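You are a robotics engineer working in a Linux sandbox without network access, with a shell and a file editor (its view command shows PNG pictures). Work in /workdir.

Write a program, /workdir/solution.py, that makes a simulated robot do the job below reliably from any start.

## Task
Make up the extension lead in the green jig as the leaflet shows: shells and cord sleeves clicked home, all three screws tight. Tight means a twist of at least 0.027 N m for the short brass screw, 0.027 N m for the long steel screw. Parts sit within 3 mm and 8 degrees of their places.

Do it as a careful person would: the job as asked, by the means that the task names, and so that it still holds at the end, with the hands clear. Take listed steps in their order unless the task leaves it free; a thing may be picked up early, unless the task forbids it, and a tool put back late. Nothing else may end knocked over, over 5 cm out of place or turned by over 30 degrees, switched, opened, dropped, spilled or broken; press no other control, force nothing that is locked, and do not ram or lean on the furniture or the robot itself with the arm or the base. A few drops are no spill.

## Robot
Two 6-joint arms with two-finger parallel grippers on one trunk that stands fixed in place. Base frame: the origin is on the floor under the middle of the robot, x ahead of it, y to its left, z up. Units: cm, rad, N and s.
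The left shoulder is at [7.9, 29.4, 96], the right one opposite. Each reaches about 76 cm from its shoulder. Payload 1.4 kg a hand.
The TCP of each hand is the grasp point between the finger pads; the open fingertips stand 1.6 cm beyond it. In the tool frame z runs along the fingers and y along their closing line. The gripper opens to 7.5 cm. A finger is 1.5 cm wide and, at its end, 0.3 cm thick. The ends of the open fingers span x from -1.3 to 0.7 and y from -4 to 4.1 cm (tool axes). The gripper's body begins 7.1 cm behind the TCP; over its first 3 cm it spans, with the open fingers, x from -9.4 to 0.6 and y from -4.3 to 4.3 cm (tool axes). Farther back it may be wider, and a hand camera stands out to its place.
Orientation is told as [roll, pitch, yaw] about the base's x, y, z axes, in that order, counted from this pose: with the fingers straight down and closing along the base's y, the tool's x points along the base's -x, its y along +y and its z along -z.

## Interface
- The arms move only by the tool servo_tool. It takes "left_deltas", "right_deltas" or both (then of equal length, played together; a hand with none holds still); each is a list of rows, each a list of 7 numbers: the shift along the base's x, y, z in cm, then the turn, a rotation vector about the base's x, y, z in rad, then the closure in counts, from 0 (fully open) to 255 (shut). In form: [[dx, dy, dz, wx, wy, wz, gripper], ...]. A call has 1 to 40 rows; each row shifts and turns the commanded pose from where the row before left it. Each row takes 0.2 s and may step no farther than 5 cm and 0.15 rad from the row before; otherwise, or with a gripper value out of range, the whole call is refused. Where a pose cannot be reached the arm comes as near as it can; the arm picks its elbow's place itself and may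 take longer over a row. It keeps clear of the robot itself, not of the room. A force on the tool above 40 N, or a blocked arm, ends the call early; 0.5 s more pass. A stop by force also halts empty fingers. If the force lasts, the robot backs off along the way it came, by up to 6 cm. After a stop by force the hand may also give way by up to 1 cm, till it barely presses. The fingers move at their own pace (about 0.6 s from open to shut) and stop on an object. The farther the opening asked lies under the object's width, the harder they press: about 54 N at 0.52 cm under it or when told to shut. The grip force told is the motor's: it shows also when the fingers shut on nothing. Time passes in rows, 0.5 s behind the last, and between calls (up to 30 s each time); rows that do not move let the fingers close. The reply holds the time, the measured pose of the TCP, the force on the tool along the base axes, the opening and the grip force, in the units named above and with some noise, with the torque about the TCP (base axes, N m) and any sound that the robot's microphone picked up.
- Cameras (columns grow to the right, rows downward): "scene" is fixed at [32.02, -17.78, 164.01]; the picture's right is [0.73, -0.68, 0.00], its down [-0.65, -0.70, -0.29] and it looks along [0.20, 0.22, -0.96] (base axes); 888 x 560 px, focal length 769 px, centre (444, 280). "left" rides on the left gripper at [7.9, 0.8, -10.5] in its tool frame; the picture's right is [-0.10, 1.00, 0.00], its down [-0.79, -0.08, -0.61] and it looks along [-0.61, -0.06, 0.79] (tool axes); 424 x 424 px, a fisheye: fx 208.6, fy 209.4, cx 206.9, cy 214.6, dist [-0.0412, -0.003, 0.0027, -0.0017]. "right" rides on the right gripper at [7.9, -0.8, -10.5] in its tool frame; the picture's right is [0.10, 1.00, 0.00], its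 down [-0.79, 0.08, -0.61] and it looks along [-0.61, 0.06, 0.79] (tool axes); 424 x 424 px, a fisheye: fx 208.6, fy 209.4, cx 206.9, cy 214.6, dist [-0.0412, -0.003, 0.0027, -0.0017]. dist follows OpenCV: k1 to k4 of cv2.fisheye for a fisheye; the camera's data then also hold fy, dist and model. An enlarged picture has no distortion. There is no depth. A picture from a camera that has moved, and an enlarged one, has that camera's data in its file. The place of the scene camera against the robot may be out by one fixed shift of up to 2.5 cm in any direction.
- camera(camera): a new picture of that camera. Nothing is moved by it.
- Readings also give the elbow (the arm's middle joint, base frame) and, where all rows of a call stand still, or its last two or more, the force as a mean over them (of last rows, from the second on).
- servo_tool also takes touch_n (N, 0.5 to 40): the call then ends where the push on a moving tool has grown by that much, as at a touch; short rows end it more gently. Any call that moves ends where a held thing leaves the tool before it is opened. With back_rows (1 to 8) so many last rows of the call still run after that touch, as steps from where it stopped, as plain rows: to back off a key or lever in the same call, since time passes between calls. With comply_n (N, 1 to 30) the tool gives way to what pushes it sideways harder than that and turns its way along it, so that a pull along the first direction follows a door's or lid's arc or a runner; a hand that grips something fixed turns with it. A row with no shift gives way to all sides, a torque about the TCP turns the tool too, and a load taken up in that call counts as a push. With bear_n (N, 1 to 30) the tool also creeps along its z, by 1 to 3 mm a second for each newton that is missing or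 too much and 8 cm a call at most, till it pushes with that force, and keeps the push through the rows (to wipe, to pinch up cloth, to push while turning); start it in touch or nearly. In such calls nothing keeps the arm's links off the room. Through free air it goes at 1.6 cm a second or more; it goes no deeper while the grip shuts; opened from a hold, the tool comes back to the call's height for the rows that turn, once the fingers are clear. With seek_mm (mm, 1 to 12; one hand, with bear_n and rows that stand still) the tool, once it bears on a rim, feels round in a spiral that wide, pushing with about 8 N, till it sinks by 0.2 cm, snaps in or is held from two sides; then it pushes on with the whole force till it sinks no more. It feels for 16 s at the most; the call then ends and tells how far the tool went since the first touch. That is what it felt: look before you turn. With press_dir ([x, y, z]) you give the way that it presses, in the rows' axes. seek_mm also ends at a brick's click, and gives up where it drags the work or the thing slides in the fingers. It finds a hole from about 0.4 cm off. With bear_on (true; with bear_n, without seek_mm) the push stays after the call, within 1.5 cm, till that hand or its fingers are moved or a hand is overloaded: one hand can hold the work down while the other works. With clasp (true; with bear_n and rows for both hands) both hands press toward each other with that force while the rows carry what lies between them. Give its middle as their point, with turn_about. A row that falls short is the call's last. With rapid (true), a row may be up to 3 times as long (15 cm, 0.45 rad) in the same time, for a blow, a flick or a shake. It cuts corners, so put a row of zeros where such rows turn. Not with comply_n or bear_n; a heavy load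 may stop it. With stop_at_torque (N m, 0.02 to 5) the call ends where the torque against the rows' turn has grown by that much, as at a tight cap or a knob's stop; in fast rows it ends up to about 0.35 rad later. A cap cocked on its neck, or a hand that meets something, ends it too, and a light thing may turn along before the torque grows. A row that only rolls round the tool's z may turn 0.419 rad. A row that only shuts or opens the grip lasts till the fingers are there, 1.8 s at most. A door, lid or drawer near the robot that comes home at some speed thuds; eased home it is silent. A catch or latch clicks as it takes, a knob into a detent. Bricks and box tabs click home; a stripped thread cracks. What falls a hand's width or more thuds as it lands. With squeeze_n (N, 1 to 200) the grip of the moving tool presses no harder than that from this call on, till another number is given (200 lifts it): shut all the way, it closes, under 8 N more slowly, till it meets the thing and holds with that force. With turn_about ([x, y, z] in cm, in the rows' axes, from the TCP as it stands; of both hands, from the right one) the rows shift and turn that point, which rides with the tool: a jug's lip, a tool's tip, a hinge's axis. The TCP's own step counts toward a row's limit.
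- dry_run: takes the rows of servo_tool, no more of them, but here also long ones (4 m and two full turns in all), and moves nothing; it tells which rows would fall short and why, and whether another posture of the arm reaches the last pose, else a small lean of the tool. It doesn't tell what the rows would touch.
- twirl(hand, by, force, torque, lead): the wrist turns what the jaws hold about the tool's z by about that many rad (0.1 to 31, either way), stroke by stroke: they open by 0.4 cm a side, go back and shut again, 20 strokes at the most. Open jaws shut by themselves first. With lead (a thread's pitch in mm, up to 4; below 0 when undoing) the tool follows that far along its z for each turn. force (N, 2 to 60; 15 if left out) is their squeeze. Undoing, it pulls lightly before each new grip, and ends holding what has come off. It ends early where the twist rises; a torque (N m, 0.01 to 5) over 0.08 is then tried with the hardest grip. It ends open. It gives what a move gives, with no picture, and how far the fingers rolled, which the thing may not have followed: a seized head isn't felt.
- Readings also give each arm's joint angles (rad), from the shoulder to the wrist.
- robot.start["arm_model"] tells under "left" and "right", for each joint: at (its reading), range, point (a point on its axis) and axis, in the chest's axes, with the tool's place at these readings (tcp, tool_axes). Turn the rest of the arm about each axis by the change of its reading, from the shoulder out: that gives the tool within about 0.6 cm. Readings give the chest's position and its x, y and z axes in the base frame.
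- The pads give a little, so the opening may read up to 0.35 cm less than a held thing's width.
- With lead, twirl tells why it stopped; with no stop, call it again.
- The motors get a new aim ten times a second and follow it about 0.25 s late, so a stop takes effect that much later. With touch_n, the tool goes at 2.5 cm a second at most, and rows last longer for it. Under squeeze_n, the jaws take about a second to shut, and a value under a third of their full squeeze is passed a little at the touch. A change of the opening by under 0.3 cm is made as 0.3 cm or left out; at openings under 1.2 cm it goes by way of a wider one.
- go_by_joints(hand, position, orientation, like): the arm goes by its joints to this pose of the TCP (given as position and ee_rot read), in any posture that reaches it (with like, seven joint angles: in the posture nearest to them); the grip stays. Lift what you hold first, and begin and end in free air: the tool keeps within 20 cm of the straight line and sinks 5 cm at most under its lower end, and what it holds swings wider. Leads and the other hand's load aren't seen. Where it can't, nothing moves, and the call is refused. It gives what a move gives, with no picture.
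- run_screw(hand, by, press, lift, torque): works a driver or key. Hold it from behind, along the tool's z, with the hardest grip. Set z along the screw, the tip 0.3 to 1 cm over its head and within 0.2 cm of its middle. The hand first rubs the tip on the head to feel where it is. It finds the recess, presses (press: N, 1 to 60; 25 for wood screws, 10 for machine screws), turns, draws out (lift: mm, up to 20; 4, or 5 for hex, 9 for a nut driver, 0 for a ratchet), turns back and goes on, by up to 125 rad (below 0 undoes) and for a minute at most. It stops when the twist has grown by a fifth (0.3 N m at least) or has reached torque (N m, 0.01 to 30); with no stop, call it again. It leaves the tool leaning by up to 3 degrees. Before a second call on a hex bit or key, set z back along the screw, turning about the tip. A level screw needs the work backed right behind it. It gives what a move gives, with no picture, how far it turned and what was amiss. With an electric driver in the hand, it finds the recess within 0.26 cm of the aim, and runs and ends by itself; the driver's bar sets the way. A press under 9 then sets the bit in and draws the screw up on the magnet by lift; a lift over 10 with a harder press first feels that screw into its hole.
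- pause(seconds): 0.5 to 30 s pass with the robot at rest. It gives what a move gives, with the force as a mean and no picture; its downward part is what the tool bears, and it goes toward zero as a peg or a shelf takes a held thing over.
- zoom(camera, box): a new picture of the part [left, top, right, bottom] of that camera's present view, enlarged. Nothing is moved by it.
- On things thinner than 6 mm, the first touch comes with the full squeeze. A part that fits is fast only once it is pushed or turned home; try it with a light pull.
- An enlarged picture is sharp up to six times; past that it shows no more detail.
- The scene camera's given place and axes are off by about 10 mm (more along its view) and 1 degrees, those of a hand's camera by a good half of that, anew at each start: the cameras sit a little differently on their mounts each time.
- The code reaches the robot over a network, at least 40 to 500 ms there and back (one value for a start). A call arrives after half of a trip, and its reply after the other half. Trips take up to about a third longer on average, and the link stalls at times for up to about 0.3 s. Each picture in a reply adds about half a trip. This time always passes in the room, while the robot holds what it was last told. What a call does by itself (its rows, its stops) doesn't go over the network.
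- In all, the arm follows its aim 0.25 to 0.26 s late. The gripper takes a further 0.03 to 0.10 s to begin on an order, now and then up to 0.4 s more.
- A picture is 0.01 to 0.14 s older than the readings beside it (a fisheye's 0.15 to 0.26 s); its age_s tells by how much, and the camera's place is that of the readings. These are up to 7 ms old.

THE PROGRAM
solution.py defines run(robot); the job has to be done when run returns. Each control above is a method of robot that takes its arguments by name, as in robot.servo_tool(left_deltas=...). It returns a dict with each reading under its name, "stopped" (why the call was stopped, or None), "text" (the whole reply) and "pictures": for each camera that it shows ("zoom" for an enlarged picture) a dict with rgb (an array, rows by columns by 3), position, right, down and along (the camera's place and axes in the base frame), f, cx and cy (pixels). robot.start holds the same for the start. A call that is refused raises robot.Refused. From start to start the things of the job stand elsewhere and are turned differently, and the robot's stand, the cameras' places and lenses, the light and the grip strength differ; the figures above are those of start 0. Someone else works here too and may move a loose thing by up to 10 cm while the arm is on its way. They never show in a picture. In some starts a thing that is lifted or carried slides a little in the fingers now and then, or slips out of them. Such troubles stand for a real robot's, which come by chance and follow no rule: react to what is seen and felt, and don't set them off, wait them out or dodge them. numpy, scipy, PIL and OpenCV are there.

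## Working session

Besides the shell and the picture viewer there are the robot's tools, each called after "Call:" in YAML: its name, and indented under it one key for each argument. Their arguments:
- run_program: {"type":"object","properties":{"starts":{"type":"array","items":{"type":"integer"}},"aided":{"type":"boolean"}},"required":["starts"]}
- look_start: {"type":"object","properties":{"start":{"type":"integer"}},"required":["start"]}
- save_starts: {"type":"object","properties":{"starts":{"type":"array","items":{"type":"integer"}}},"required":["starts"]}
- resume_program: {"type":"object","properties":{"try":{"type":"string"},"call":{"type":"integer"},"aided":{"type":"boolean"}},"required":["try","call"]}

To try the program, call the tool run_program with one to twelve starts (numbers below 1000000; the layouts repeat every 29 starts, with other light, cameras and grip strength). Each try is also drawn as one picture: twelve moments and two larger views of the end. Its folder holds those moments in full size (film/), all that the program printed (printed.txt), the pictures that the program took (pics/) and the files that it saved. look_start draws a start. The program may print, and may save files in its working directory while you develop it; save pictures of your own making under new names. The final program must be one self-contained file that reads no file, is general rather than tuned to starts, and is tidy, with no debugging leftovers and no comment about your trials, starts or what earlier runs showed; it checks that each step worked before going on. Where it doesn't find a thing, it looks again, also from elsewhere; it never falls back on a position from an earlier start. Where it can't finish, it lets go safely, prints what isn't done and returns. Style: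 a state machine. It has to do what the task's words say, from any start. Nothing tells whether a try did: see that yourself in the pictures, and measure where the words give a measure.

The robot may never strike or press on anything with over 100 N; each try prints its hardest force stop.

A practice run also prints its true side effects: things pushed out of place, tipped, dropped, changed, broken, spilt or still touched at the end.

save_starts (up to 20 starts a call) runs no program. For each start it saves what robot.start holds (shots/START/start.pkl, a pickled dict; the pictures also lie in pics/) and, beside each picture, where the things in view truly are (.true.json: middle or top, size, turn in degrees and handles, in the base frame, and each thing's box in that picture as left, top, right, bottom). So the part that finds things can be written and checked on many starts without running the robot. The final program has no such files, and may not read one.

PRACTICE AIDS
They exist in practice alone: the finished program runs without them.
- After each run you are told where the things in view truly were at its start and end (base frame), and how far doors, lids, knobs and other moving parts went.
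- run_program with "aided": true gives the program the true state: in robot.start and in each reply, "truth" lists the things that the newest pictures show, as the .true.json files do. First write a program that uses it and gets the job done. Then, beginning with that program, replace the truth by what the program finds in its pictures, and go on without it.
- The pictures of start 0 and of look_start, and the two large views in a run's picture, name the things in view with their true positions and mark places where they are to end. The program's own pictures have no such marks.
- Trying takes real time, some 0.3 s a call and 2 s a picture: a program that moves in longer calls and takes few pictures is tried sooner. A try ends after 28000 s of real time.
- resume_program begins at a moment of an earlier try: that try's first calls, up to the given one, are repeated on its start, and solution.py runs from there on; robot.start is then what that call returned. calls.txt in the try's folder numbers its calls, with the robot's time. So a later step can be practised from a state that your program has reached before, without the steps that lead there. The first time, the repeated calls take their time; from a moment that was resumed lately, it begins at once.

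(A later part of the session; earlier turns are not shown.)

```bash
cd /workdir; cat src/job.py src/cell.py
```

```text
from driving import *

# ---------------------------------------------------------------- the job, as a state machine

Step = namedtuple("Step", "kind onto seats mouth drops snaps spots", defaults=[0, ()])
POLES = (POLE_Y, -POLE_Y)
BLOCK, PLUG, BLOCK_LID, PLUG_LID = "cream lower shell", "white lower shell", "cream upper shell", "white upper shell"
NECK_SPOTS = [(x, 0, 0.14) for x in (-0.6, -0.45, -0.8)]

# A part begins to enter at the mouth's height above its seat, is let go within the drops above it,
# and is pressed at the spots till its snaps are heard.
LEAFLET = [
    Step(BLOCK, "jig", [(0, BLOCK_Y, JIG_SEAT)], 1.25, (0, 0.6)),
    Step(PLUG, "jig", [(PLUG_X, PLUG_Y, JIG_SEAT)], 1.05, (0, 0.5)),
    *[Step("prong", PLUG, [(-2.25, y, 0.55) for y in POLES], 0.5, (0, 0.2))] * 2,
    *[Step("rail", BLOCK, [(RAIL_X, y, 0.75) for y in POLES], 0.7, (0, 0.3))] * 2,
    Step("black sleeve", BLOCK, [(5.02, 0, 0.86)], 0.45, (0, 0.1), 1, NECK_SPOTS),
    Step("white sleeve", PLUG, [(2.07, 0, 0.66)], 0.45, (0, 0.1), 1, NECK_SPOTS),
    Step(BLOCK_LID, BLOCK, [(0, 0, BLOCK_SEAM)], 0.6, (0, 0.4), 2, [(x, 0, 1.13) for x in (-0.5, 2.6, -3.0)]),
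    Step(PLUG_LID, PLUG, [(0, 0, PLUG_SEAM)], 0.5, (0, 0.3), 2, [(x, 0, 0.66) for x in (0.15, -1.1, 0.8)]),
    *[Step("steel screw", BLOCK_LID, [(x, 0, 1.37) for x in BLOCK_SCREWS], 1.56, (0.44, 0.64))] * 2,
    Step("brass screw", PLUG_LID, [(PLUG_SCREW, 0, 0.9)], 1.2, (0.3, 0.6)),
]
SCATTERED = ((BLOCK_LID, 1), ("rail", 2), ("prong", 2), ("brass screw", 1), ("steel screw", 2))
SCATTER, TROUBLES_PER_STEP = np.array([-24.0, -2.0, 0.0]), 8

State = Enum("State", "SURVEY NEXT FIND SHOVE PICK ROUTE PASS LAY SEAT CHECK PRESS DRAG FETCH TIGHTEN STOW RESTORE RECOVER FINISH END")


class Job(Driving):
    def __init__(self, robot):
        super().__init__(robot)
        self.todo, self.seated, self.tight = list(LEAFLET), [], []
        self.part = self.grip = self.route = self.how = self.seat = self.trouble = self.failed = self.jig_home = None
        self.troubles, self.stowed, self.state = 0, True, State.SURVEY

    def run(self):
        while self.state is not State.END:
            self.note("state", self.state.name)
            try:
                self.state = getattr(self, "on_" + self.state.name.lower())()
            except (Stuck, self.robot.Refused) as trouble:
                self.note("trouble", trouble)
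                self.trouble, self.failed, self.troubles = trouble, self.state, self.troubles + 1
                self.state = State.FINISH if self.troubles > TROUBLES_PER_STEP else State.RECOVER

    @property
    def holder(self):
        return next((arm for arm in self.arms.values() if arm.held is not None), None)

    @property
    def wanted(self):
        return self.todo[0].kind if self.todo else "screwdriver"

    @property
    def slack_screws(self):
        return [part for part in self.seated if part.kind.endswith("screw") and part not in self.tight]

    def loose(self, kind):
        return [part for part in self.parts if part.kind == kind and part not in self.seated]

    def goal(self):
        step = self.todo[0]
        onto = next(body for body in [self.jig] + self.seated if body.kind == step.onto)
        taken = [part.T[:3, 3] for part in self.seated if part.parent is onto]
        free = [seat for seat in step.seats if all(np.linalg.norm(place - seat) > 0.7 for place in taken)]
        return Goal(onto, [shift(*seat) @ S for seat in free for S in likenesses(step.kind)], step.mouth, step.drops)

    def onward(self):
        """The state that takes up the work from where it stands."""
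        if self.todo:
            return State.PICK if self.holder is None else State.ROUTE
        if self.slack_screws:
            return State.DRAG if self.holder is None and self.jig_home is None and self.drag_needed(self.slack_screws) is not None else State.FETCH
        if not self.stowed:
            return State.FETCH if self.holder is None else State.STOW
        return State.FINISH if self.jig_home is None else State.RESTORE

    def step_done(self):
        if self.part.kind.endswith("screw"):
            self.part.T = self.seat
        self.seated.append(self.part)
        self.todo.pop(0)
        return State.NEXT

    # ---- states

    def on_survey(self):
        left, right = self.arms["left"], self.arms["right"]
        right.follow([PARKED])
        self.register(left)
        left.follow([PARKED])
        self.register(right)
        self.parts = [Part(kind, T).doubt((0.05, 0.05, 0.03, 0.01, 0.01, 0.01)) for kind, T in HOMES.items()]
        self.learn_arm(right, [(0, 0, 0), (12, 0, 0), (-12, -3, 0), (0, 0, 0)])
        self.learn_arm(left, [(-14, -3, 0), (-26, -3, 0), (-4, -3, 0), (-20, -4, 0)])
        for arm in (left, right):
            self.calibrate_fingers(arm)
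        shots = self.scan([tile for tile in TILES if -45 < tile[0] < 0 and tile[1] < 7])
        for kind, count in SCATTERED:
            self.locate(kind, shots, count)
        return State.NEXT

    def on_next(self):
        self.part, self.troubles, self.berth = self.holder and self.holder.held, 0, BERTH
        return self.onward()

    def on_find(self):
        """Look for a part of the present step, in widening rings round where it was last seen."""
        distances = np.linalg.norm((TILES - self.last_seen.get(self.wanted, SCATTER))[:, :2], axis=1)
        for near, far in ((-1, 7), (7, 15), (15, 28), (28, np.inf)):
            if self.locate(self.wanted, self.scan([tile for tile, d in zip(TILES, distances) if near < d <= far])):
                return self.onward()
        raise Stuck("no %s is to be seen" % self.wanted)

    def on_pick(self):
        routes = [Route(self, part, self.goal()) for part in self.loose(self.todo[0].kind)]
        if not routes:
            return State.FIND
        _, hold, self.route = min(((*route.first_hold(), route) for route in routes), key=lambda option: option[0])
        self.part = self.route.part
        if hold is None:
            return State.SHOVE
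        self.grip = hold.grip
        self.pick(self.part, hold)
        return State.ROUTE

    def on_shove(self):
        self.troubles += 1
        if self.troubles > TROUBLES_PER_STEP:
            raise Stuck("the fingers cannot get at the %s" % self.part.kind)
        self.seek(self.shove(self.part, [part for part in self.parts if part not in self.seated and part.kind in GRIPS]))
        return State.PICK

    def on_route(self):
        arm = self.holder
        if "screw" in self.part.kind:
            self.inspect(arm)
        self.route = self.route or Route(self, self.part, self.goal())
        name, self.how = self.route.next_step(arm)
        return State[name]

    def on_pass(self):
        self.grip = self.how.grip
        self.hand_over(self.holder, self.how)
        return State.ROUTE

    def on_lay(self):
        hold, place = self.how
        self.put(hold, self.board, place, 0.6)
        return State.PICK

    def on_seat(self):
        hold, self.seat = self.how
        self.put(hold, self.route.goal.onto, self.seat, self.todo[0].mouth)
        self.route = self.how = None
        return State.CHECK

    def on_check(self):
        step, off = self.todo[0], twist(inv(self.seat) @ self.part.T)
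        self.note("check", step.kind, off)
        if np.hypot(*off[:2]) > 0.2 or off[2] > (0.55 if step.spots else 0.17) or np.hypot(*off[3:5]) > (0.4 if "sleeve" in step.kind else 0.14):
            raise Stuck("the %s does not sit in its place" % step.kind)
        return State.PRESS if step.spots else self.step_done()

    def on_press(self):
        step = self.todo[0]
        for spot in step.spots:
            self.press(self.part, spot, step.snaps)
            self.note("pressed", self.part.snaps, twist(inv(self.seat) @ self.part.T))
            if self.part.snaps >= step.snaps:
                return self.step_done()
        raise Stuck("the %s does not click" % self.part.kind)

    def on_drag(self):
        way, home = self.drag_needed(self.slack_screws), self.jig.T[:3, 3]
        self.drag_jig(home + way)
        self.jig_home = home
        return State.NEXT

    def on_fetch(self):
        if self.holder is None:
            self.part = next(iter(self.loose("screwdriver")), None)
            if self.part is None:
                return State.FIND
            self.stowed = False
            self.fetch_driver(self.part)
        if not self.slack_screws:
            return State.STOW
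        if self.holder.side == "left":
            self.pass_driver(self.holder)
        return State.TIGHTEN

    def on_tighten(self):
        screw = self.slack_screws[0]
        self.tighten(screw)
        self.tight.append(screw)
        return State.NEXT

    def on_stow(self):
        if self.holder.side == "right":
            self.pass_driver(self.holder)
        self.stow_driver()
        if np.linalg.norm(self.part.middle - apply(HOMES["screwdriver"], self.part.solid.middle)) > 1.5:
            raise Stuck("the screwdriver does not stand in its holder")
        self.stowed = True
        return State.NEXT

    def on_restore(self):
        self.drag_jig(self.jig_home)
        self.jig_home = None
        return State.NEXT

    def on_recover(self):
        """Get the hands clear, see what has become of the part in work, and go on from there."""
        arm, self.route = self.holder, None
        dropped = arm is not None and arm.emptied
        if dropped:
            self.part.attach(None)
            arm.held = None
        for each in self.arms.values():
            self.withdraw(each)
        if self.failed is State.SURVEY:
            return State.SURVEY
        if isinstance(self.trouble, Crowded):
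            self.berth = min(self.berth + 1, BERTH + 2)
        elif self.todo and self.grip is not None:
            shun(self.wanted, self.grip)
        if self.holder is not None and self.failed in (State.ROUTE, State.RECOVER):
            self.set_down(self.holder)
        if isinstance(self.trouble, Askew):
            self.pass_driver(self.holder)
        elif self.holder is not None:
            self.park(self.other(self.holder))
            self.inspect(self.holder)
        elif self.part in self.parts:
            self.seek(self.part) if dropped else self.revisit(self.part)
        return self.onward()

    def on_finish(self):
        """Let go of what is held, take the hands away, and tell what is not done."""
        for arm in self.arms.values():
            with suppress(Stuck, self.robot.Refused):
                if arm.held is not None and not arm.emptied:
                    self.stow_driver() if arm.side == "left" and not self.todo else self.set_down(arm)
        for arm in self.arms.values():
            arm.held = None
            with suppress(Stuck, self.robot.Refused):
                self.withdraw(arm)
                self.park(arm)
        undone = ["%s not fitted" % step.kind for step in self.todo] + ["%s not tight" % screw.kind for screw in self.slack_screws]
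        undone += ["screwdriver not put back"] * (not self.stowed) + ["jig not put back"] * (self.jig_home is not None)
        print("Not done (%s): %s." % (self.trouble, ", ".join(undone)) if undone else "The extension lead is made up.")
        return State.END


def run(robot):
    Job(robot).run()
from grips import *

# ---------------------------------------------------------------- the work place as the robot knows it

HOMES = {
    "cream lower shell": shift(-20.5, 7.2, 0.6), "white lower shell": shift(-11.5, 7.0, 0.6),
    "white upper shell": shift(-11.5, 0.8, 0.6), "black sleeve": shift(14.8, -2.6, 1.05),
    "white sleeve": shift(14.8, 3.2, 1.05), "screwdriver": shift(*DRIVER_STAND[:2], 0.0),
}
ROOM = Solid([], plain=[box(-70, 60, -30, 12.5, -8, TABLE_Z), box(-70, 60, 12.5, 40, -8, 11)])
ROOM.outline = ROOM.outline[np.abs(ROOM.outline[:, 1] - 12.5) < 0.01]
JIG_SLAB = Solid([], plain=[box(-7.5, 7.5, -6.2, 6.2, 0, JIG_SEAT)])
BERTH = 3.5


class Part(Body):
    def __init__(self, kind, T):
        super().__init__(T, SOLIDS[kind])
        self.kind, self.turns, self.snaps = kind, 0.0, 0


def cheapest(options, judge, limit=np.inf, patience=12):
    """Judge the (lower bound, item) options in their order, till none is likely to beat the best (cost, result) or the limit."""
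    best, idle = (np.inf, None), 0
    for bound, item in sorted(options, key=lambda option: option[0]):
        if bound >= min(best[0], limit) - 0.15 or idle > patience:
            break
        result = judge(item)
        if result and result[0] < best[0]:
            best, idle = result, 0
        elif result and best[1] is not None:
            idle += 1
    return best


def gap(movers, things, reach=0.5):
    """The least distance, up to the reach, between solids at given poses and the things."""
    least = reach
    for thing in things:
        back, B = inv(thing.world), thing.solid
        for T, A in movers:
            T = back @ T
            middle, half = T[:3, :3] @ A.middle + T[:3, 3], np.abs(T[:3, :3]) @ (A.high - A.middle) + least
            low, high = middle - half, middle + half
            if (low < B.high).all() and (high > B.low).all():
                least = B.nearest(apply(T, A.outline), least)
                least = A.nearest(apply(inv(T), B.outline[((B.outline > low) & (B.outline < high)).all(1)]), least)
                if least < 0:
                    return least
    return least


def jig_guess(shot):
    """The pose that the jig has if it is the largest green patch, level and facing the robot; or None."""
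    r, g, b = np.moveaxis(shot.image, 2, 0)
    mask = ((g > 1.12 * r + 2) & (g > 0.88 * b) & (g < 170)).astype(np.uint8)
    mask = cv2.morphologyEx(mask, cv2.MORPH_OPEN, np.ones((5, 5), np.uint8))
    outlines = cv2.findContours(mask, cv2.RETR_EXTERNAL, cv2.CHAIN_APPROX_NONE)[0]
    if not outlines:
        return None
    rays, eye = shot.rays(max(outlines, key=cv2.contourArea)[:, 0]), shot.camera.world[:3, 3]
    if len(rays) < 50 or rays[:, 2].max() > -0.05:
        return None
    middle, (a, b), angle = cv2.minAreaRect((100 * rays[:, :2] / -rays[:, 2:]).astype(np.float32))
    drop = 100 * (15.0 + 12.4) / (a + b)
    yaw = wrap(np.radians(angle + (90 if a < b else 0)) + np.pi / 2, np.pi) - np.pi / 2
    return pose(rz(yaw), np.r_[eye[:2] + np.array(middle) * drop / 100, eye[2] - drop - JIG_TOP])


class Cell:
    """The arms and all known bodies; every pose is told in the board's frame."""

    def __init__(self, robot):
        self.robot = robot
        self.arms = {side: Arm(robot, side) for side in SIDES}
        self.board, self.jig = Part("board", np.eye(4)), Part("jig", np.eye(4))
        self.room, self.jig_slab = Body(np.eye(4), ROOM), Body(np.eye(4), JIG_SLAB, self.jig)
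        self.parts, self.last_seen, self.false_leads, self.berth = [], {}, [], BERTH

    def other(self, arm):
        return self.arms["left" if arm.side == "right" else "right"]

    @property
    def things(self):
        return [self.board, self.jig] + self.parts

    @property
    def screens(self):
        return self.things + [body for arm in self.arms.values() for body in [arm.hand] + arm.fingers]

    def obstacles(self, *but):
        """All that stands or lies about, but these."""
        carried = [arm.held for arm in self.arms.values()]
        return [b for b in self.things + [self.room, self.jig_slab] if b not in but and b not in carried]

    def note(self, *what):
        """A hook for following the program's work."""

    # ---- looking

    def calibrate_camera(self, arm):
        """Find the camera's true place on the hand from its view of the fingers at three openings."""
        views = []
        for opening in (4.0, 1.2, OPEN):
            arm.grip(opening)
            shot = arm.picture(apply(arm.T, (0, 0, 0.3)), 3.0 + opening / 4)
            fingers = [Body(f.T, f.solid, arm.hand) for f in arm.fingers]
            views.append((shot, fingers, fingers))
        arm.camera.T = arm.told_mount
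        arm.camera.doubt((0.4, 0.4, 0.8, 0.009, 0.009, 0.009), anew=True)
        fit = Fit(views, [arm.camera]).search(8).keep()
        self.note("camera", arm, fit)
        return fit.share() > 0.48

    def find_board(self, arm):
        """Find the jig and the board from where the arm is, and place the arm's base by them."""
        guess = jig_guess(arm.picture(apply(arm.camera.world, (0, -6, 20)), 15))
        if guess is not None:
            guess = jig_guess(arm.picture(guess[:3, 3], 14))
        if guess is None:
            return False
        shot, seen, held = arm.picture(apply(guess, (-6, 0, 0)), 22), [self.board, self.jig], arm.T
        arm.hand.T = inv(guess) @ held
        arm.hand.doubt((1.0, 1.0, 1.5, 0.05, 0.05, 0.05), np.eye(4), anew=True)
        arm.hand.doubt((0, 0, 2.0, 0, 0, 0), arm.camera.world)
        fit = Fit([(shot, seen, seen + arm.fingers)], [arm.hand]).search(10)
        self.note("board", arm, fit)
        seen_at, base = arm.T, arm.T @ inv(held)
        found = fit.share() > 0.48 and base[2, 2] > 0.985
        if found:
            upright = rz(np.arctan2(base[1, 0], base[0, 0]))
            arm.base = pose(upright, -upright @ inv(base)[:3, 3])
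            arm.P[:6, :6] = np.diag([3.0, 3.0, 3.0, 0.008, 0.008, 0.1]) ** 2
        arm.predict()
        if found:
            fit = Fit([(shot, seen, seen + arm.fingers)], [arm.hand])
            fit.set(np.linalg.solve(fit.roots[0], twist(inv(arm.T) @ seen_at)))
            fit.solve((2.5, 1.6, 1.0)).keep()
            arm.learn()
            bare = shot.project(np.array(list(product(np.arange(-26, 14, 0.5), (-9.8, -9.3), [0]))))
            arm.wood = np.median(chroma(shot.sample(bare[shot.inside(bare)][None])[0]), axis=0)
        return found

    def fit(self, shots, free=(), search=False):
        """Place the hands and the free bodies by the (arm, picture) pairs; with search, the first of those may be far off."""
        known = [b for b in self.things if b in free or np.trace(b.cov) < 0.1]
        hands = [arm.hand for arm in self.arms.values()] + [shot.camera for _, shot in shots] + [self.jig] * (self.jig not in free)

        def views(but=()):
            return [(shot, [b for b in known + self.other(arm).fingers if not set(but) & set(b.line())], self.screens) for arm, shot in shots]

        fit = Fit(views(), list(free) + hands)
        if not search:
            fit.solve((6, 4, 2.5, 1.6, 1.0))
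        if search or fit.share() < 0.48:
            fit.undo()
            Fit(views(free[:1]), list(free[1:]) + hands).search()
            for body in free[:1]:
                seen = [b for b in self.screens if body in b.line() and b.solid.points.size]
                Fit([(shot, seen, self.screens) for _, shot in shots], [body]).search()
            fit.adopt().solve((2.5, 1.6, 1.0))
        self.note("look", shots[0][0], fit)
        return fit

    def accept(self, fit):
        fit.keep()
        for arm in self.arms.values():
            arm.learn()

    def look(self, arm, point, radius, free=(), search=False):
        """Take a picture, and place the hand and the free bodies by it if it shows them well enough."""
        for _ in range(2):
            fit = self.fit([(arm, arm.picture(point, radius))], free, search)
            if fit.share() > 0.42:
                self.accept(fit)
                return True
            fit.undo()
        return False

    def jog_jig(self, spread=0.05):
        """Allow for the loose jig having slid."""
        self.jig.doubt((spread, spread, 0, 0, 0, 0.1 * spread))

    def find_jig(self, arm):
        cov = self.jig.cov
        self.jog_jig(0.9)
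        if not self.look(arm, self.jig.middle, 12, [self.jig], True):
            self.jig.cov = cov

    def calibrate_fingers(self, arm):
        """Let the other hand's camera see the fingertips over the jig, to tell how far ahead of their own camera they are."""
        point = np.array([-2.0, -2.6, 4.0])
        poses = [pose(rz(yaw) @ ry(-pitch) @ DOWN, point + (0, 0, TIP_Z)) for pitch in (0.1, 0.4, 0.7) for yaw in (1.57, 1.0, 2.1)]
        T = next(T for T in poses if slack(arm.joints_for(T)) > 0.2)
        arm.grip(2.5)
        self.go(arm, T)
        self.look(arm, point - (0, 0, 2), 7)
        if self.post_spotter(arm, point, T):
            jaw = Body(np.eye(4), None, arm.hand).doubt((0.03, 0.03, 0.2, 0, 0, 0), arm.camera.world)
            for finger in arm.fingers:
                finger.parent = jaw
            fit = self.fit([(each, each.picture(point - (0, 0, 1), 5)) for each in (self.other(arm), arm)], [jaw], True)
            for finger in arm.fingers:
                finger.parent = arm.hand
            if min(fit.share(finger) for finger in arm.fingers) > 0.3:
                self.accept(fit)
                arm.move_fingers(jaw.T)
            else:
                fit.undo()

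    # ---- moving about

    def lifted(self, arm, q, height):
        """A posture with the hand that much higher, drawn in toward the shoulder where it must be."""
        T = raised(forward(arm.side, q), height)
        inward = -rz(q[0])[:, 0]
        for pull in np.arange(0, 12, 0.5):
            higher = inverse(arm.side, shift(*pull * inward) @ T)
            if higher is not None and higher[2] > min(q[2], 0.5):
                return np.clip(higher, Q_LOW + 0.01, Q_HIGH - 0.01)
        return q

    def rooms(self, arm):
        """A function that tells a posture's room to the things round the hand, and to the other arm."""
        other = self.other(arm)
        things, there = self.obstacles() + other.bodies + [other.held] * (other.held is not None), other.balls(other.q)
        return lambda q: np.array([gap(arm.solids(arm.pose_at(q), loaded=True), things, 1.5), apart(arm.balls(q), there)])

    def ways(self, arm, q):
        """Postures to pass on the way to one: ever higher over the board, then more and more round about."""
        levels, random = [arm.pose_at(end)[2, 3] for end in (arm.q, q)], np.random.default_rng(0)

        def over(height):
            return [self.lifted(arm, end, min(levels) + height - z) if min(levels) + height > z else end for end, z in zip((arm.q, q), levels)]

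        yield from map(over, (0, 2, 4.5, 8, 13, 18))
        for k in range(120):
            first, last = over((0, 2, 6)[k % 3])
            via = np.mean([first, last] + [PARKED] * (k % 4), axis=0) + random.normal(0, 0.1 + k / 300, 6)
            if slack(via) > 0.1 and 0.8 < via[2] < 2.1 and forward(arm.side, via)[0, 3] > 22:
                yield [first, via, last]

    def travel(self, arm, q):
        """Take the arm to a posture, over whatever stands between and round the other arm."""
        room, best = self.rooms(arm), (np.inf, None)
        ends = [(room(posture), arm.pose_at(posture)[:3, 3]) for posture in (arm.q, q)]

        def shortfall(path):
            worst = 0.0
            for a, b in zip(path[:-1], path[1:]):
                count = int(np.abs(b - a) @ (45, 45, 30, 24, 17, 9) / 1.5) + 1
                for posture in np.linspace(a, b, count + 1)[1:]:
                    tip = arm.pose_at(posture)[:3, 3]
                    need = np.min([(1.5, self.berth)] + [free + np.linalg.norm(tip - end) * np.array([0.35, 0.2]) for free, end in ends], axis=0)
                    worst = max(worst, ((need - room(posture)) * (1, 0.3)).max())
                    if worst >= best[0]:
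                        return worst
            return worst

        for vias in self.ways(arm, q):
            best = min(best, (shortfall([arm.q] + vias + [q]), vias), key=lambda way: way[0])
            if best[0] < 0.15:
                break
        self.note("travel" if best[0] < 0.15 and len(best[1]) == 2 else "detour", arm.side, best[0], len(best[1]), ends[0][0], ends[1][0])
        if arm.follow(best[1] + [q]):
            raise Stuck("the %s arm was stopped on its way" % arm.side)

    def make_room(self, arm):
        """Move an arm away from the other, joint by joint."""
        room, path = self.rooms(arm), [arm.q]
        while len(path) < 8 and room(path[-1])[1] < self.berth:
            steps = [path[-1] + sign * step for step in np.diag([0.04, 0.04, 0.06, 0.08, 0.1, 0.15]) for sign in (1, -1, 0)]
            path.append(max((q for q in steps if slack(q) >= min(0.03, slack(arm.q))), key=lambda q: room(q) @ (5, 1)))
        if len(path) > 1:
            arm.follow(path[1:])

    def park(self, arm):
        if np.abs(arm.q - PARKED).max() > 0.1:
            self.travel(arm, PARKED)

    def go(self, arm, T):
        """Take the hand to a pose, with the other arm out of the way."""
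        q, other = arm.joints_for(T), self.other(arm)
        if slack(q) < 0:
            raise Stuck("out of the %s arm's reach" % arm.side)
        way = np.linspace(arm.q, q, 10)
        there = other.balls(other.q)
        if any(apart(arm.balls(p), there) < self.berth or gap(arm.solids(arm.pose_at(p), loaded=True), other.bodies, 4) < 4 for p in way):
            self.park(other)
        self.travel(arm, q)

    def vantages(self, arm, point, distances, above=0.32):
        """Poses of the hand from which its camera sees the point clear of the fingers, each with the ray."""
        aim = unit(arm.camera.T[:3, :3] @ (0, -above, 1))
        for heading, tilt, distance in product(np.radians(np.arange(0, 360, 20)), np.radians([8, 20, 32, 44, 56, 68]), distances):
            R = rz(heading) @ ry(np.arctan2(-aim[0], aim[2]) - tilt) @ DOWN
            T = pose(R, point - distance * R @ aim - R @ arm.camera.T[:3, 3])
            q = arm.joints_for(T)
            if slack(q) > 0.08 and q[2] > 0.65:
                yield T, q, R @ aim

    def visible(self, eye, points, solids, grow=0.1):
        """The share of the points that none of the (pose, solid) pairs hides."""
        hidden = [solid.hides(apply(inv(T), eye), apply(inv(T), points), grow) for T, solid in solids]
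        return 1 - np.any(hidden, axis=0).mean() if hidden else 1.0

    def vantage(self, arm, point, distance, unlike=(), above=0.32, points=None):
        """The cost and pose of a hand that sees the point, or the points, from that far and from other sides than these rays."""
        if points is None:
            points = point + box(-1, 1, -1, 1, 0, 0)
            screens = [b for b in self.parts if b.kind == "screwdriver" and np.linalg.norm(b.middle - point) > 1]
        else:
            screens = self.obstacles(self.room, self.jig_slab)

        def judge(item):
            cost, T = item
            seen = self.visible((T @ arm.camera.T)[:3, 3], points, [(b.world, b.solid) for b in screens], 0)
            return gap(arm.solids(T, loaded=True), self.obstacles(), 1.5) >= 1.5 and (cost + 3 * (1 - seen), T)

        options = [(np.arccos(-ray[2]) ** 2 + 3 * sum(np.exp((ray @ seen - 1) / 0.12) for seen in unlike)
                    + 0.08 * np.abs(q - arm.q).sum(), T) for T, q, ray in self.vantages(arm, point, [distance], above)]
        return cheapest([(option[0], option) for option in options], judge, patience=30)

    def post_spotter(self, arm, point, T, points=None, sweep=()):
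        """Bring the other hand to see the point across the view that this hand has from T, clear of the sweep's poses too."""
        other = self.other(arm)
        if other.held is not None:
            return False
        own = unit(point - (T @ arm.camera.T)[:3, 3])
        points = point + box(-0.6, 0.6, -0.6, 0.6, -0.3, -0.1) if points is None else points
        working = [Body(*pair) for pair in arm.solids(T) + arm.solids(raised(T, 3))]
        swept = [Body(*pair) for each in sweep for pair in arm.solids(each)]
        tall = [(b.world, b.solid) for b in self.parts if b.kind == "screwdriver" and b is not arm.held]
        postures = [arm.q] + [arm.joints_for(each) for each in (T, raised(T, 3), *sweep)]
        busy = [arm.balls(q) for q in postures if q is not None]
        options = list(self.vantages(other, point, (20, 26, 33, 40)))
        here = apply(inv(other.camera.world), point)
        if np.linalg.norm(unit(here)[:2] - (0, -0.3)) < 0.3 and here[2] < 36:
            options.append((other.T, other.q, unit(point - other.camera.world[:3, 3])))

        def judge(option):
            cost, pose_, q = option
            if min(apart(other.balls(q, OPEN), balls) for balls in busy) < self.berth:
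                return None
            solids = other.solids(pose_, OPEN)
            if gap(solids, self.obstacles(), 2) < 2 or gap(solids, working, 4.5) < 4.5 or gap(solids, swept, 2.5) < 2.5:
                return None
            return cost + 1.5 * (1 - self.visible((pose_ @ other.camera.T)[:3, 3], points, arm.solids(T) + solids[:2] + tall)), q

        costs = [1.5 * (ray @ own) ** 2 + 0.02 * np.linalg.norm(point - (pose_ @ other.camera.T)[:3, 3]) + 0.3 * (q is not other.q)
                 for pose_, q, ray in options]
        cost, q = cheapest([(c, (c, pose_, q)) for c, (pose_, q, _) in zip(costs, options)], judge)
        self.note("spotter", cost)
        if cost > 2.5:
            return False
        if other.opening < OPEN:
            other.grip(OPEN)
        if q is not other.q:
            self.travel(other, q)
        return True
```

```bash
cd /workdir; cat src/fit.py
```

```text
import cv2
import numpy as np
from scipy.spatial import ConvexHull
from kin import *

# ---------------------------------------------------------------- solids


def box(x0, x1, y0, y1, z0, z1):
    return np.array([(x, y, z) for x in (x0, x1) for y in (y0, y1) for z in (z0, z1)], float)


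def prism(outline, z0, z1):
    return np.array([(x, y, z) for x, y in outline for z in (z0, z1)], float)


def lathe(profile, x=0.0, y=0.0, sides=20):
    """Corners of a convex body turned about z; the profile lists (z, radius)."""
    a = (np.arange(sides) + 0.5) * 2 * np.pi / sides
    return np.vstack([np.c_[x + r * np.cos(a), y + r * np.sin(a), np.full(sides, z)] for z, r in profile])


def ring(x, y, z, r, sides=20):
    """A closed line on an upward face: the rim of a hole."""
    points = lathe([(z, r)], x, y, sides)
    return np.vstack([points, points[:1]])


def along_line(a, b, step):
    n = max(1, int(round(np.linalg.norm(b - a) / step)))
    return a + ((np.arange(n) + 0.5) / n)[:, None] * (b - a)


class Solid:
    """A union of convex pieces, with points along the edges that a camera can see.

    Within its halo, the edges of other things are taken to be hidden.
    """

    halo = -0.012

    def __init__(self, pieces, step=0.1, lines=(), plain=()):
        planes, self.first, samples, owner, coarse = [], [], [], [], []
        self.step = step
        for index, corners in enumerate(list(pieces) + list(plain)):
            hull = ConvexHull(corners)
            faces = np.unique(np.round(hull.equations, 5) + 0.0, axis=0)
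            self.first.append(sum(map(len, planes)))
            planes.append(faces)
            if index < len(pieces):
                samples.append(np.vstack(self._edges(hull, step)))
                owner += [index] * len(samples[-1])
            else:
                coarse.append(np.vstack(self._edges(hull, 1.2))[:, :3])
        self.planes = np.vstack(planes)
        self.pieces = list(pieces) + list(plain)
        self.corners = np.vstack(self.pieces)
        self.low, self.high = self.corners.min(0), self.corners.max(0)
        self.middle, self.radius = (self.low + self.high) / 2, np.linalg.norm(self.high - self.low) / 2
        rows = np.vstack(samples) if samples else np.zeros((0, 13))
        if len(rows):
            p, n1, n2 = rows[:, :3], rows[:, 6:9], rows[:, 9:12]
            cosine = (n1 * n2).sum(1, keepdims=True)
            joined = np.zeros(len(rows), bool)
            for a, b in ((n1, n2), (n2, n1)):
                d = self.piece_distances(p + 0.012 * unit(b - cosine * a) - 0.004 * a)
                d[np.arange(len(rows)), owner] = 1.0
                joined |= d.min(1) < 0
            rows = rows[~joined]
        up = np.array([0, 0, 1.0])
        for line in lines:
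            for a, b in zip(line[:-1], line[1:]):
                points = along_line(a, b, step)
                rest = np.r_[unit(b - a), up, up, np.linalg.norm(b - a) / len(points) / step]
                rows = np.vstack([rows, np.c_[points, np.tile(rest, (len(points), 1))]])
        self.points, self.tangents, self.n1, self.n2 = (rows[:, k:k + 3] for k in (0, 3, 6, 9))
        self.weights = np.minimum(rows[:, 12], 1.0)
        outline = np.vstack([self.corners, self.points] + coarse)
        self.outline = outline[np.unique(np.round(outline / 0.14), axis=0, return_index=True)[1]]
        cosine = (self.n1 * self.n2).sum(1)
        self.sharp = (cosine < 0.7) | (cosine > 0.99999)

    @staticmethod
    def _edges(hull, step):
        rows, normals = [], hull.equations[:, :3]
        for i, (face, near) in enumerate(zip(hull.simplices, hull.neighbors)):
            for k, j in enumerate(near):
                if j > i and normals[i] @ normals[j] < 0.9995:
                    a, b = hull.points[np.delete(face, k)]
                    points = along_line(a, b, step)
                    rest = np.r_[unit(b - a), normals[i], normals[j], np.linalg.norm(b - a) / len(points) / step]
                    rows.append(np.c_[points, np.tile(rest, (len(points), 1))])
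        return rows

    def piece_distances(self, points):
        return np.maximum.reduceat(points @ self.planes[:, :3].T + self.planes[:, 3], self.first, axis=1)

    def distance(self, points):
        """A lower bound of each point's distance from the solid; below 0 inside it."""
        return self.piece_distances(points).min(1)

    def nearest(self, points, reach):
        """The least distance of any of the points from the solid, if it is under the reach."""
        points = points[((points > self.low - reach) & (points < self.high + reach)).all(1)]
        return min(reach, self.distance(points).min()) if len(points) else reach

    def hides(self, eye, points, grow=-0.012):
        """Which of the points lie behind the solid, seen from the eye."""
        hidden = np.zeros(len(points), bool)
        ray = points - eye
        with np.errstate(divide="ignore", invalid="ignore"):
            t0, t1 = (self.low - 2 * abs(grow) - eye) / ray, (self.high + 2 * abs(grow) - eye) / ray
        near = np.flatnonzero(np.maximum(np.fmin(t0, t1).max(1), 0) < np.minimum(np.fmax(t0, t1).min(1), 1))
        if len(near):
            start = (self.planes[:, :3] @ eye + self.planes[:, 3] - grow).astype(np.float32)
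            rate = (ray[near] @ self.planes[:, :3].T).astype(np.float32)
            rate[rate == 0] = 1e-9
            t = -start / rate
            enter = np.maximum.reduceat(np.where(rate < 0, t, 0), self.first, axis=1)
            leave = np.minimum.reduceat(np.where(rate > 0, t, 1), self.first, axis=1)
            hidden[near] = (enter < leave).any(1)
        return hidden

    def facing(self, eye):
        """Indices of the edge points that would show from the eye if nothing stood before them."""
        ray = eye - self.points
        f1, f2 = (ray * self.n1).sum(1) > 0, (ray * self.n2).sum(1) > 0
        return np.flatnonzero((f1 != f2) | (self.sharp & f1 & f2))


# ---------------------------------------------------------------- bodies and pictures


def motion(u):
    return pose(rot(u[3:]), u[:3])


def twist(T):
    return np.r_[T[:3, 3], rotvec(T[:3, :3])]


def adjoint(T):
    """Takes a small motion told in the frame T to the same motion told in T's parent."""
    R, (x, y, z) = T[:3, :3], T[:3, 3]
    return np.block([[R, np.array([[0, -z, y], [z, 0, -x], [-y, x, 0]]) @ R], [np.zeros((3, 3)), R]])


class Body:
    """A rigid thing: its pose on a parent (or the board), and the doubt about it in its own axes."""

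    def __init__(self, T, solid=None, parent=None):
        self.T, self.solid, self.parent = T, solid, parent
        self.cov = np.zeros((6, 6))

    @property
    def world(self):
        return self.T if self.parent is None else self.parent.world @ self.T

    def line(self):
        return [self] + ([] if self.parent is None else self.parent.line())

    def doubt(self, spread, frame=None, anew=False):
        """Widen the doubt by these spreads (cm, rad) along the axes of a frame on the board."""
        A = np.diag(spread) if frame is None else adjoint(inv(self.world) @ frame) * spread
        self.cov = A @ A.T + (0 if anew else self.cov)
        return self

    @property
    def middle(self):
        return apply(self.world, self.solid.middle)

    def attach(self, parent):
        self.T = self.world if parent is None else inv(parent.world) @ self.world
        self.parent = parent


class Shot:
    """An undistorted picture, taken by a camera body (x right, y down, z ahead)."""

    def __init__(self, picture, camera):
        self.rgb, self.camera = picture["rgb"], camera
        self.f, self.c = picture["f"], np.array([picture["cx"], picture["cy"]]) - 0.5
        self.size = np.array(self.rgb.shape[1::-1])
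        self.image = cv2.GaussianBlur(self.rgb.astype(np.float32), (0, 0), 0.7)

    def project(self, points):
        p = apply(inv(self.camera.world), points)
        return self.f * p[..., :2] / np.maximum(p[..., 2:], 1e-3) + self.c

    def rays(self, pixels):
        d = (np.asarray(pixels, float) - self.c) / self.f
        return np.concatenate([d, np.ones(d.shape[:-1] + (1,))], -1) @ self.camera.world[:3, :3].T

    def on_level(self, pixels, z):
        d, eye = self.rays(pixels), self.camera.world[:3, 3]
        return eye + d * (z - eye[2]) / d[..., 2:]

    def inside(self, pixels, margin=0):
        return ((pixels >= margin) & (pixels <= self.size - 1 - margin)).all(-1)

    def sample(self, pixels, image=None):
        m = np.asarray(pixels, np.float32)
        image = self.image if image is None else image
        return cv2.remap(image, m[..., 0], m[..., 1], cv2.INTER_LINEAR, borderMode=cv2.BORDER_REPLICATE)

    def shows(self, points, screens, owner=None):
        """Which of the points (of the owner) lie in the picture with none of the screens before them."""
        index = np.flatnonzero(self.inside(self.project(points), 3))
        for screen in screens:
            if len(index):
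                back, grow = inv(screen.world), screen.solid.halo if owner is None or owner.solid.halo < 0 else -0.012
                index = index[~screen.solid.hides(apply(back, self.camera.world[:3, 3]), apply(back, points[index]), grow)]
        return np.isin(np.arange(len(points)), index)


def chroma(rgb):
    """Redness and yellowness, as logarithms of ratios, so that shade does not change them."""
    return -np.diff(np.log(np.asarray(rgb, np.float32) + 12), axis=-1)


def camera_pose(picture):
    u, _, v = np.linalg.svd(np.array([picture[k] for k in ("right", "down", "along")], float).T)
    return pose(u @ v, picture["position"])


# ---------------------------------------------------------------- fitting bodies to pictures

EDGE_CONTRAST, CHANCE = 5.0, 0.25


class Edges:
    """The edge points of a body that should show in a picture."""

    def __init__(self, shot, body, screens, limit=600):
        self.shot, self.body = shot, body
        solid, T = body.solid, body.world
        index = solid.facing(apply(inv(T), shot.camera.world[:3, 3]))
        index = index[shot.inside(shot.project(apply(T, solid.points[index])), 3)]
        if len(index) > 2 * limit:
            index = index[np.linspace(0, len(index) - 1, 2 * limit).astype(int)]
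        others = [s for s in screens if s is not body and s.solid is not None]
        index = index[shot.shows(apply(T, solid.points[index]), [body] + others, body)]
        self.points = solid.points[index]
        world = apply(T, self.points)
        self.pixels = shot.project(world)
        t = shot.project(world + 0.01 * solid.tangents[index] @ T[:3, :3].T) - self.pixels
        length = np.linalg.norm(t, axis=1) + 1e-12
        self.normals = np.c_[-t[:, 1], t[:, 0]] / length[:, None]
        self.weights = solid.weights[index] * solid.step * length / 0.01

    def probe(self, reach):
        """Along each normal: the offsets of the picture's edges that cross it, and their strength."""
        s = np.arange(-reach - 2, reach + 3, dtype=float)
        line = self.pixels[:, None] + s[None, :, None] * self.normals[:, None]
        side = np.c_[self.normals[:, 1], -self.normals[:, 0]][:, None]
        a, b, c = (self.shot.sample(line + k * side) for k in (-1.5, 0, 1.5))
        mean = (a + b + c) / 3
        g = np.linalg.norm(mean[:, 2:] - mean[:, :-2], axis=2) / 2
        along = np.linalg.norm(c - a, axis=2)[:, 2:-2] / 3
        left, mid, right = g[:, :-2], g[:, 1:-1], g[:, 2:]
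        peak = (mid > left) & (mid >= right) & self.shot.inside(line[:, 2:-2], 1)
        self.offsets = s[2:-2] + np.where(peak, 0.5 * (left - right) / np.minimum(left - 2 * mid + right, -1e-6), 0)
        self.strength = peak * mid ** 2 / (mid ** 2 + EDGE_CONTRAST ** 2 + 4 * along ** 2)

    def misses(self, width):
        """How far each point lies from those edges now, and how hard each of them pulls."""
        moved = self.shot.project(apply(self.body.world, self.points)) - self.pixels
        miss = self.offsets - (moved * self.normals).sum(1)[:, None]
        return miss, self.strength * np.exp(-0.5 * (miss / width) ** 2)

    def rates(self, frame):
        """Pixels that each point moves along its normal for a small motion of it with the frame."""
        camera, world = self.shot.camera.world, apply(self.body.world, self.points)
        p, n = apply(inv(camera), world), self.normals
        g = np.c_[n, -(n * p[:, :2]).sum(1) / p[:, 2]] * (self.shot.f / p[:, 2:]) @ camera[:3, :3].T
        return np.c_[g @ frame[:3, :3], np.cross(world - frame[:3, 3], g) @ frame[:3, :3]]


class Fit:
    """Moves the free bodies, each within its doubt, till the seen bodies' edges lie on the pictures'.

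    A view is a picture, the bodies to be seen in it, and those that may stand before them.
    """

    def __init__(self, views, free):
        self.views, self.free = views, free
        self.start = [b.T for b in free]
        self.roots = []
        for body in free:
            values, vectors = np.linalg.eigh(body.cov)
            self.roots.append(vectors * np.sqrt(np.maximum(values, 0)))
        self.u = np.zeros(6 * len(free))
        self.tally = []

    def set(self, u):
        self.u = u
        for k, body in enumerate(self.free):
            body.T = self.start[k] @ motion(self.roots[k] @ u[6 * k:6 * k + 6])

    def adopt(self):
        """Go on from where the free bodies have been put meanwhile."""
        moves = [twist(inv(start) @ body.T) for start, body in zip(self.start, self.free)]
        self.set(np.concatenate([np.linalg.lstsq(root, move, rcond=1e-5)[0] for root, move in zip(self.roots, moves)]))
        return self

    def edges(self, limit=600):
        every = (Edges(shot, body, screens, limit) for shot, seen, screens in self.views for body in seen)
        return [e for e in every if e.weights.sum() > 12]

    def jacobian(self, e):
        J = np.zeros((len(e.points), len(self.u)))
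        for k, body in enumerate(self.free):
            sign = (body in e.body.line()) - (body in e.shot.camera.line())
            if sign:
                J[:, 6 * k:6 * k + 6] = sign * e.rates(body.world) @ self.roots[k]
        return J

    def solve(self, widths=(5, 3, 1.8, 1.0), limit=600):
        self.H = np.eye(len(self.u))
        for width in widths:
            edges = self.edges(limit)
            for e in edges:
                e.probe(int(2.5 * width + 2))
            rates = [self.jacobian(e) for e in edges]
            for _ in range(5):
                self.H, b = np.eye(len(self.u)), -self.u
                for e, J in zip(edges, rates):
                    miss, pull = e.misses(width)
                    w = e.weights / (pull.sum(1) + 0.25) / (8 + e.weights.sum() / 80) / max(0.5 * width, 0.6) ** 2
                    self.H += J.T @ (J * (w * pull.sum(1))[:, None])
                    b = b + J.T @ (w * (pull * miss).sum(1))
                self.set(self.u + 1.3 * np.linalg.solve(self.H, b))
        self.tally = [(e.body, e.shot, e.weights @ e.misses(widths[-1])[1].max(1), e.weights.sum()) for e in edges]
        return self

    def lengths(self, body=None, shot=None):
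        """How much of the edges (pixels; of one body, in one picture, or all) was found, and how much should show."""
        rows = [row[2:] for row in self.tally if body in (None, row[0]) and shot in (None, row[1])]
        return np.sum(rows + [(0, 1e-9)], axis=0)

    def share(self, body=None, shot=None):
        return np.divide(*self.lengths(body, shot))

    def evidence(self, body=None):
        """How much likelier (as a logarithm) the pictures are with the bodies there than without."""
        return sum(2.5 * (found - CHANCE * length) / (8 + length / 80) for seen, _, found, length in self.tally if body in (None, seen))

    def keep(self):
        """Narrow the doubts by what the pictures told."""
        C = np.linalg.inv(self.H)
        for k, body in enumerate(self.free):
            body.cov = self.roots[k] @ C[6 * k:6 * k + 6, 6 * k:6 * k + 6] @ self.roots[k].T
        return self

    def undo(self):
        self.set(np.zeros(len(self.u)))

    def first_view(self):
        """The first picture's edge points: pixels, normals, weights, and their rates for the free bodies."""
        edges = [e for e in self.edges(250) if e.shot is self.views[0][0]]
        if not edges:
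            return None
        pixels, normals, weights = (np.concatenate([getattr(e, k) for e in edges]) for k in ("pixels", "normals", "weights"))
        return pixels, normals, weights / weights.sum(), np.vstack([self.jacobian(e) for e in edges])

    def slides(self, maps, cell, steps):
        """Starts for the fit, with their scores, that slide the edges over the first picture onto like edges."""
        view = self.first_view()
        if view is None:
            return []
        pixels, normals, weights, J = view
        offsets = np.stack(np.meshgrid(steps, steps), -1)
        score = np.zeros(offsets.shape[:2], np.float32)
        bins = np.round(np.arctan2(normals[:, 1], normals[:, 0]) / np.pi * len(maps)).astype(int) % len(maps)
        for k, plane in enumerate(maps):
            if (bins == k).any():
                where = (pixels[bins == k][:, None] + offsets.reshape(1, -1, 2)).astype(np.float32)
                values = cv2.remap(plane, where[..., 0], where[..., 1], cv2.INTER_LINEAR, borderValue=float(plane.mean()))
                score += (weights[bins == k] @ values).reshape(score.shape)
        peaks = np.argwhere(score >= cv2.dilate(score, np.ones((5, 5), np.uint8)))
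        H = np.eye(len(self.u)) + J.T @ (J * weights[:, None]) * 20 / cell ** 2
        return [(score[p], self.u + np.linalg.solve(H, J.T @ (weights * (normals @ offsets[p])) * 20 / cell ** 2))
                for p in sorted(map(tuple, peaks), key=lambda p: -score[p])[:3]]

    def search(self, count=6):
        """Fit from the likeliest starts within the doubts, and go on from the best of them."""
        view, first = self.first_view(), self.u
        if view is None:
            return self.solve()
        _, normals, weights, J = view
        J, normals = J * np.sqrt(weights)[:, None], normals * np.sqrt(weights)[:, None]
        spread = np.linalg.norm(J, 2) * 1.4
        _, sizes, warps = np.linalg.svd(J - normals @ np.linalg.lstsq(normals, J, rcond=None)[0], full_matrices=False)
        cell = max(1.5, spread / 10, sizes[0] / 4)
        span = int(2.8 * spread / cell) + 3
        maps, steps = oriented_edges(self.views[0][0], cell), cell * np.arange(-span, span + 1)
        levels = [np.linspace(-1.8, 1.8, 2 * n + 1) if n else [0] for n in np.minimum(sizes[:3] / cell * 0.8 + 0.3, (3, 2, 1)).astype(int)]
        starts = []
        for level in product(*levels):
            if np.linalg.norm(level) < 2.3:
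                self.set(first + np.array(level) @ warps[:3])
                starts += self.slides(maps, cell, steps)
        widths, tried = [w for w in (12, 8, 5) if w < 2.2 * cell] + [3, 2], []
        for u in [first] + [u for _, u in sorted(starts, key=lambda s: 0.001 * s[1] @ s[1] - s[0])[:count]]:
            self.set(u)
            self.solve(widths, 200)
            tried.append((self.evidence() - 0.4 * self.u @ self.u, self.u))
        self.set(max(tried, key=lambda t: t[0])[1])
        return self.solve((2.5, 1.6, 1.0))


def oriented_edges(shot, blur, count=8):
    """For each of some directions: how much edge with that normal lies near each pixel."""
    gx, gy = (cv2.Sobel(shot.image, cv2.CV_32F, *d, ksize=3) / 8 for d in ((1, 0), (0, 1)))
    xx, xy, yy = (cv2.GaussianBlur((a * b).sum(2), (0, 0), 1.0) for a, b in ((gx, gx), (gx, gy), (gy, gy)))
    total = xx + yy + EDGE_CONTRAST ** 2
    maps = []
    for angle in np.arange(count) * 2 * np.pi / count:
        match = np.maximum((xx - yy) * np.cos(angle) + 2 * xy * np.sin(angle), 0) / total
        plane = cv2.GaussianBlur((match ** 2).astype(np.float32), (0, 0), blur)
        maps.append(np.sqrt(plane))
    return maps
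```

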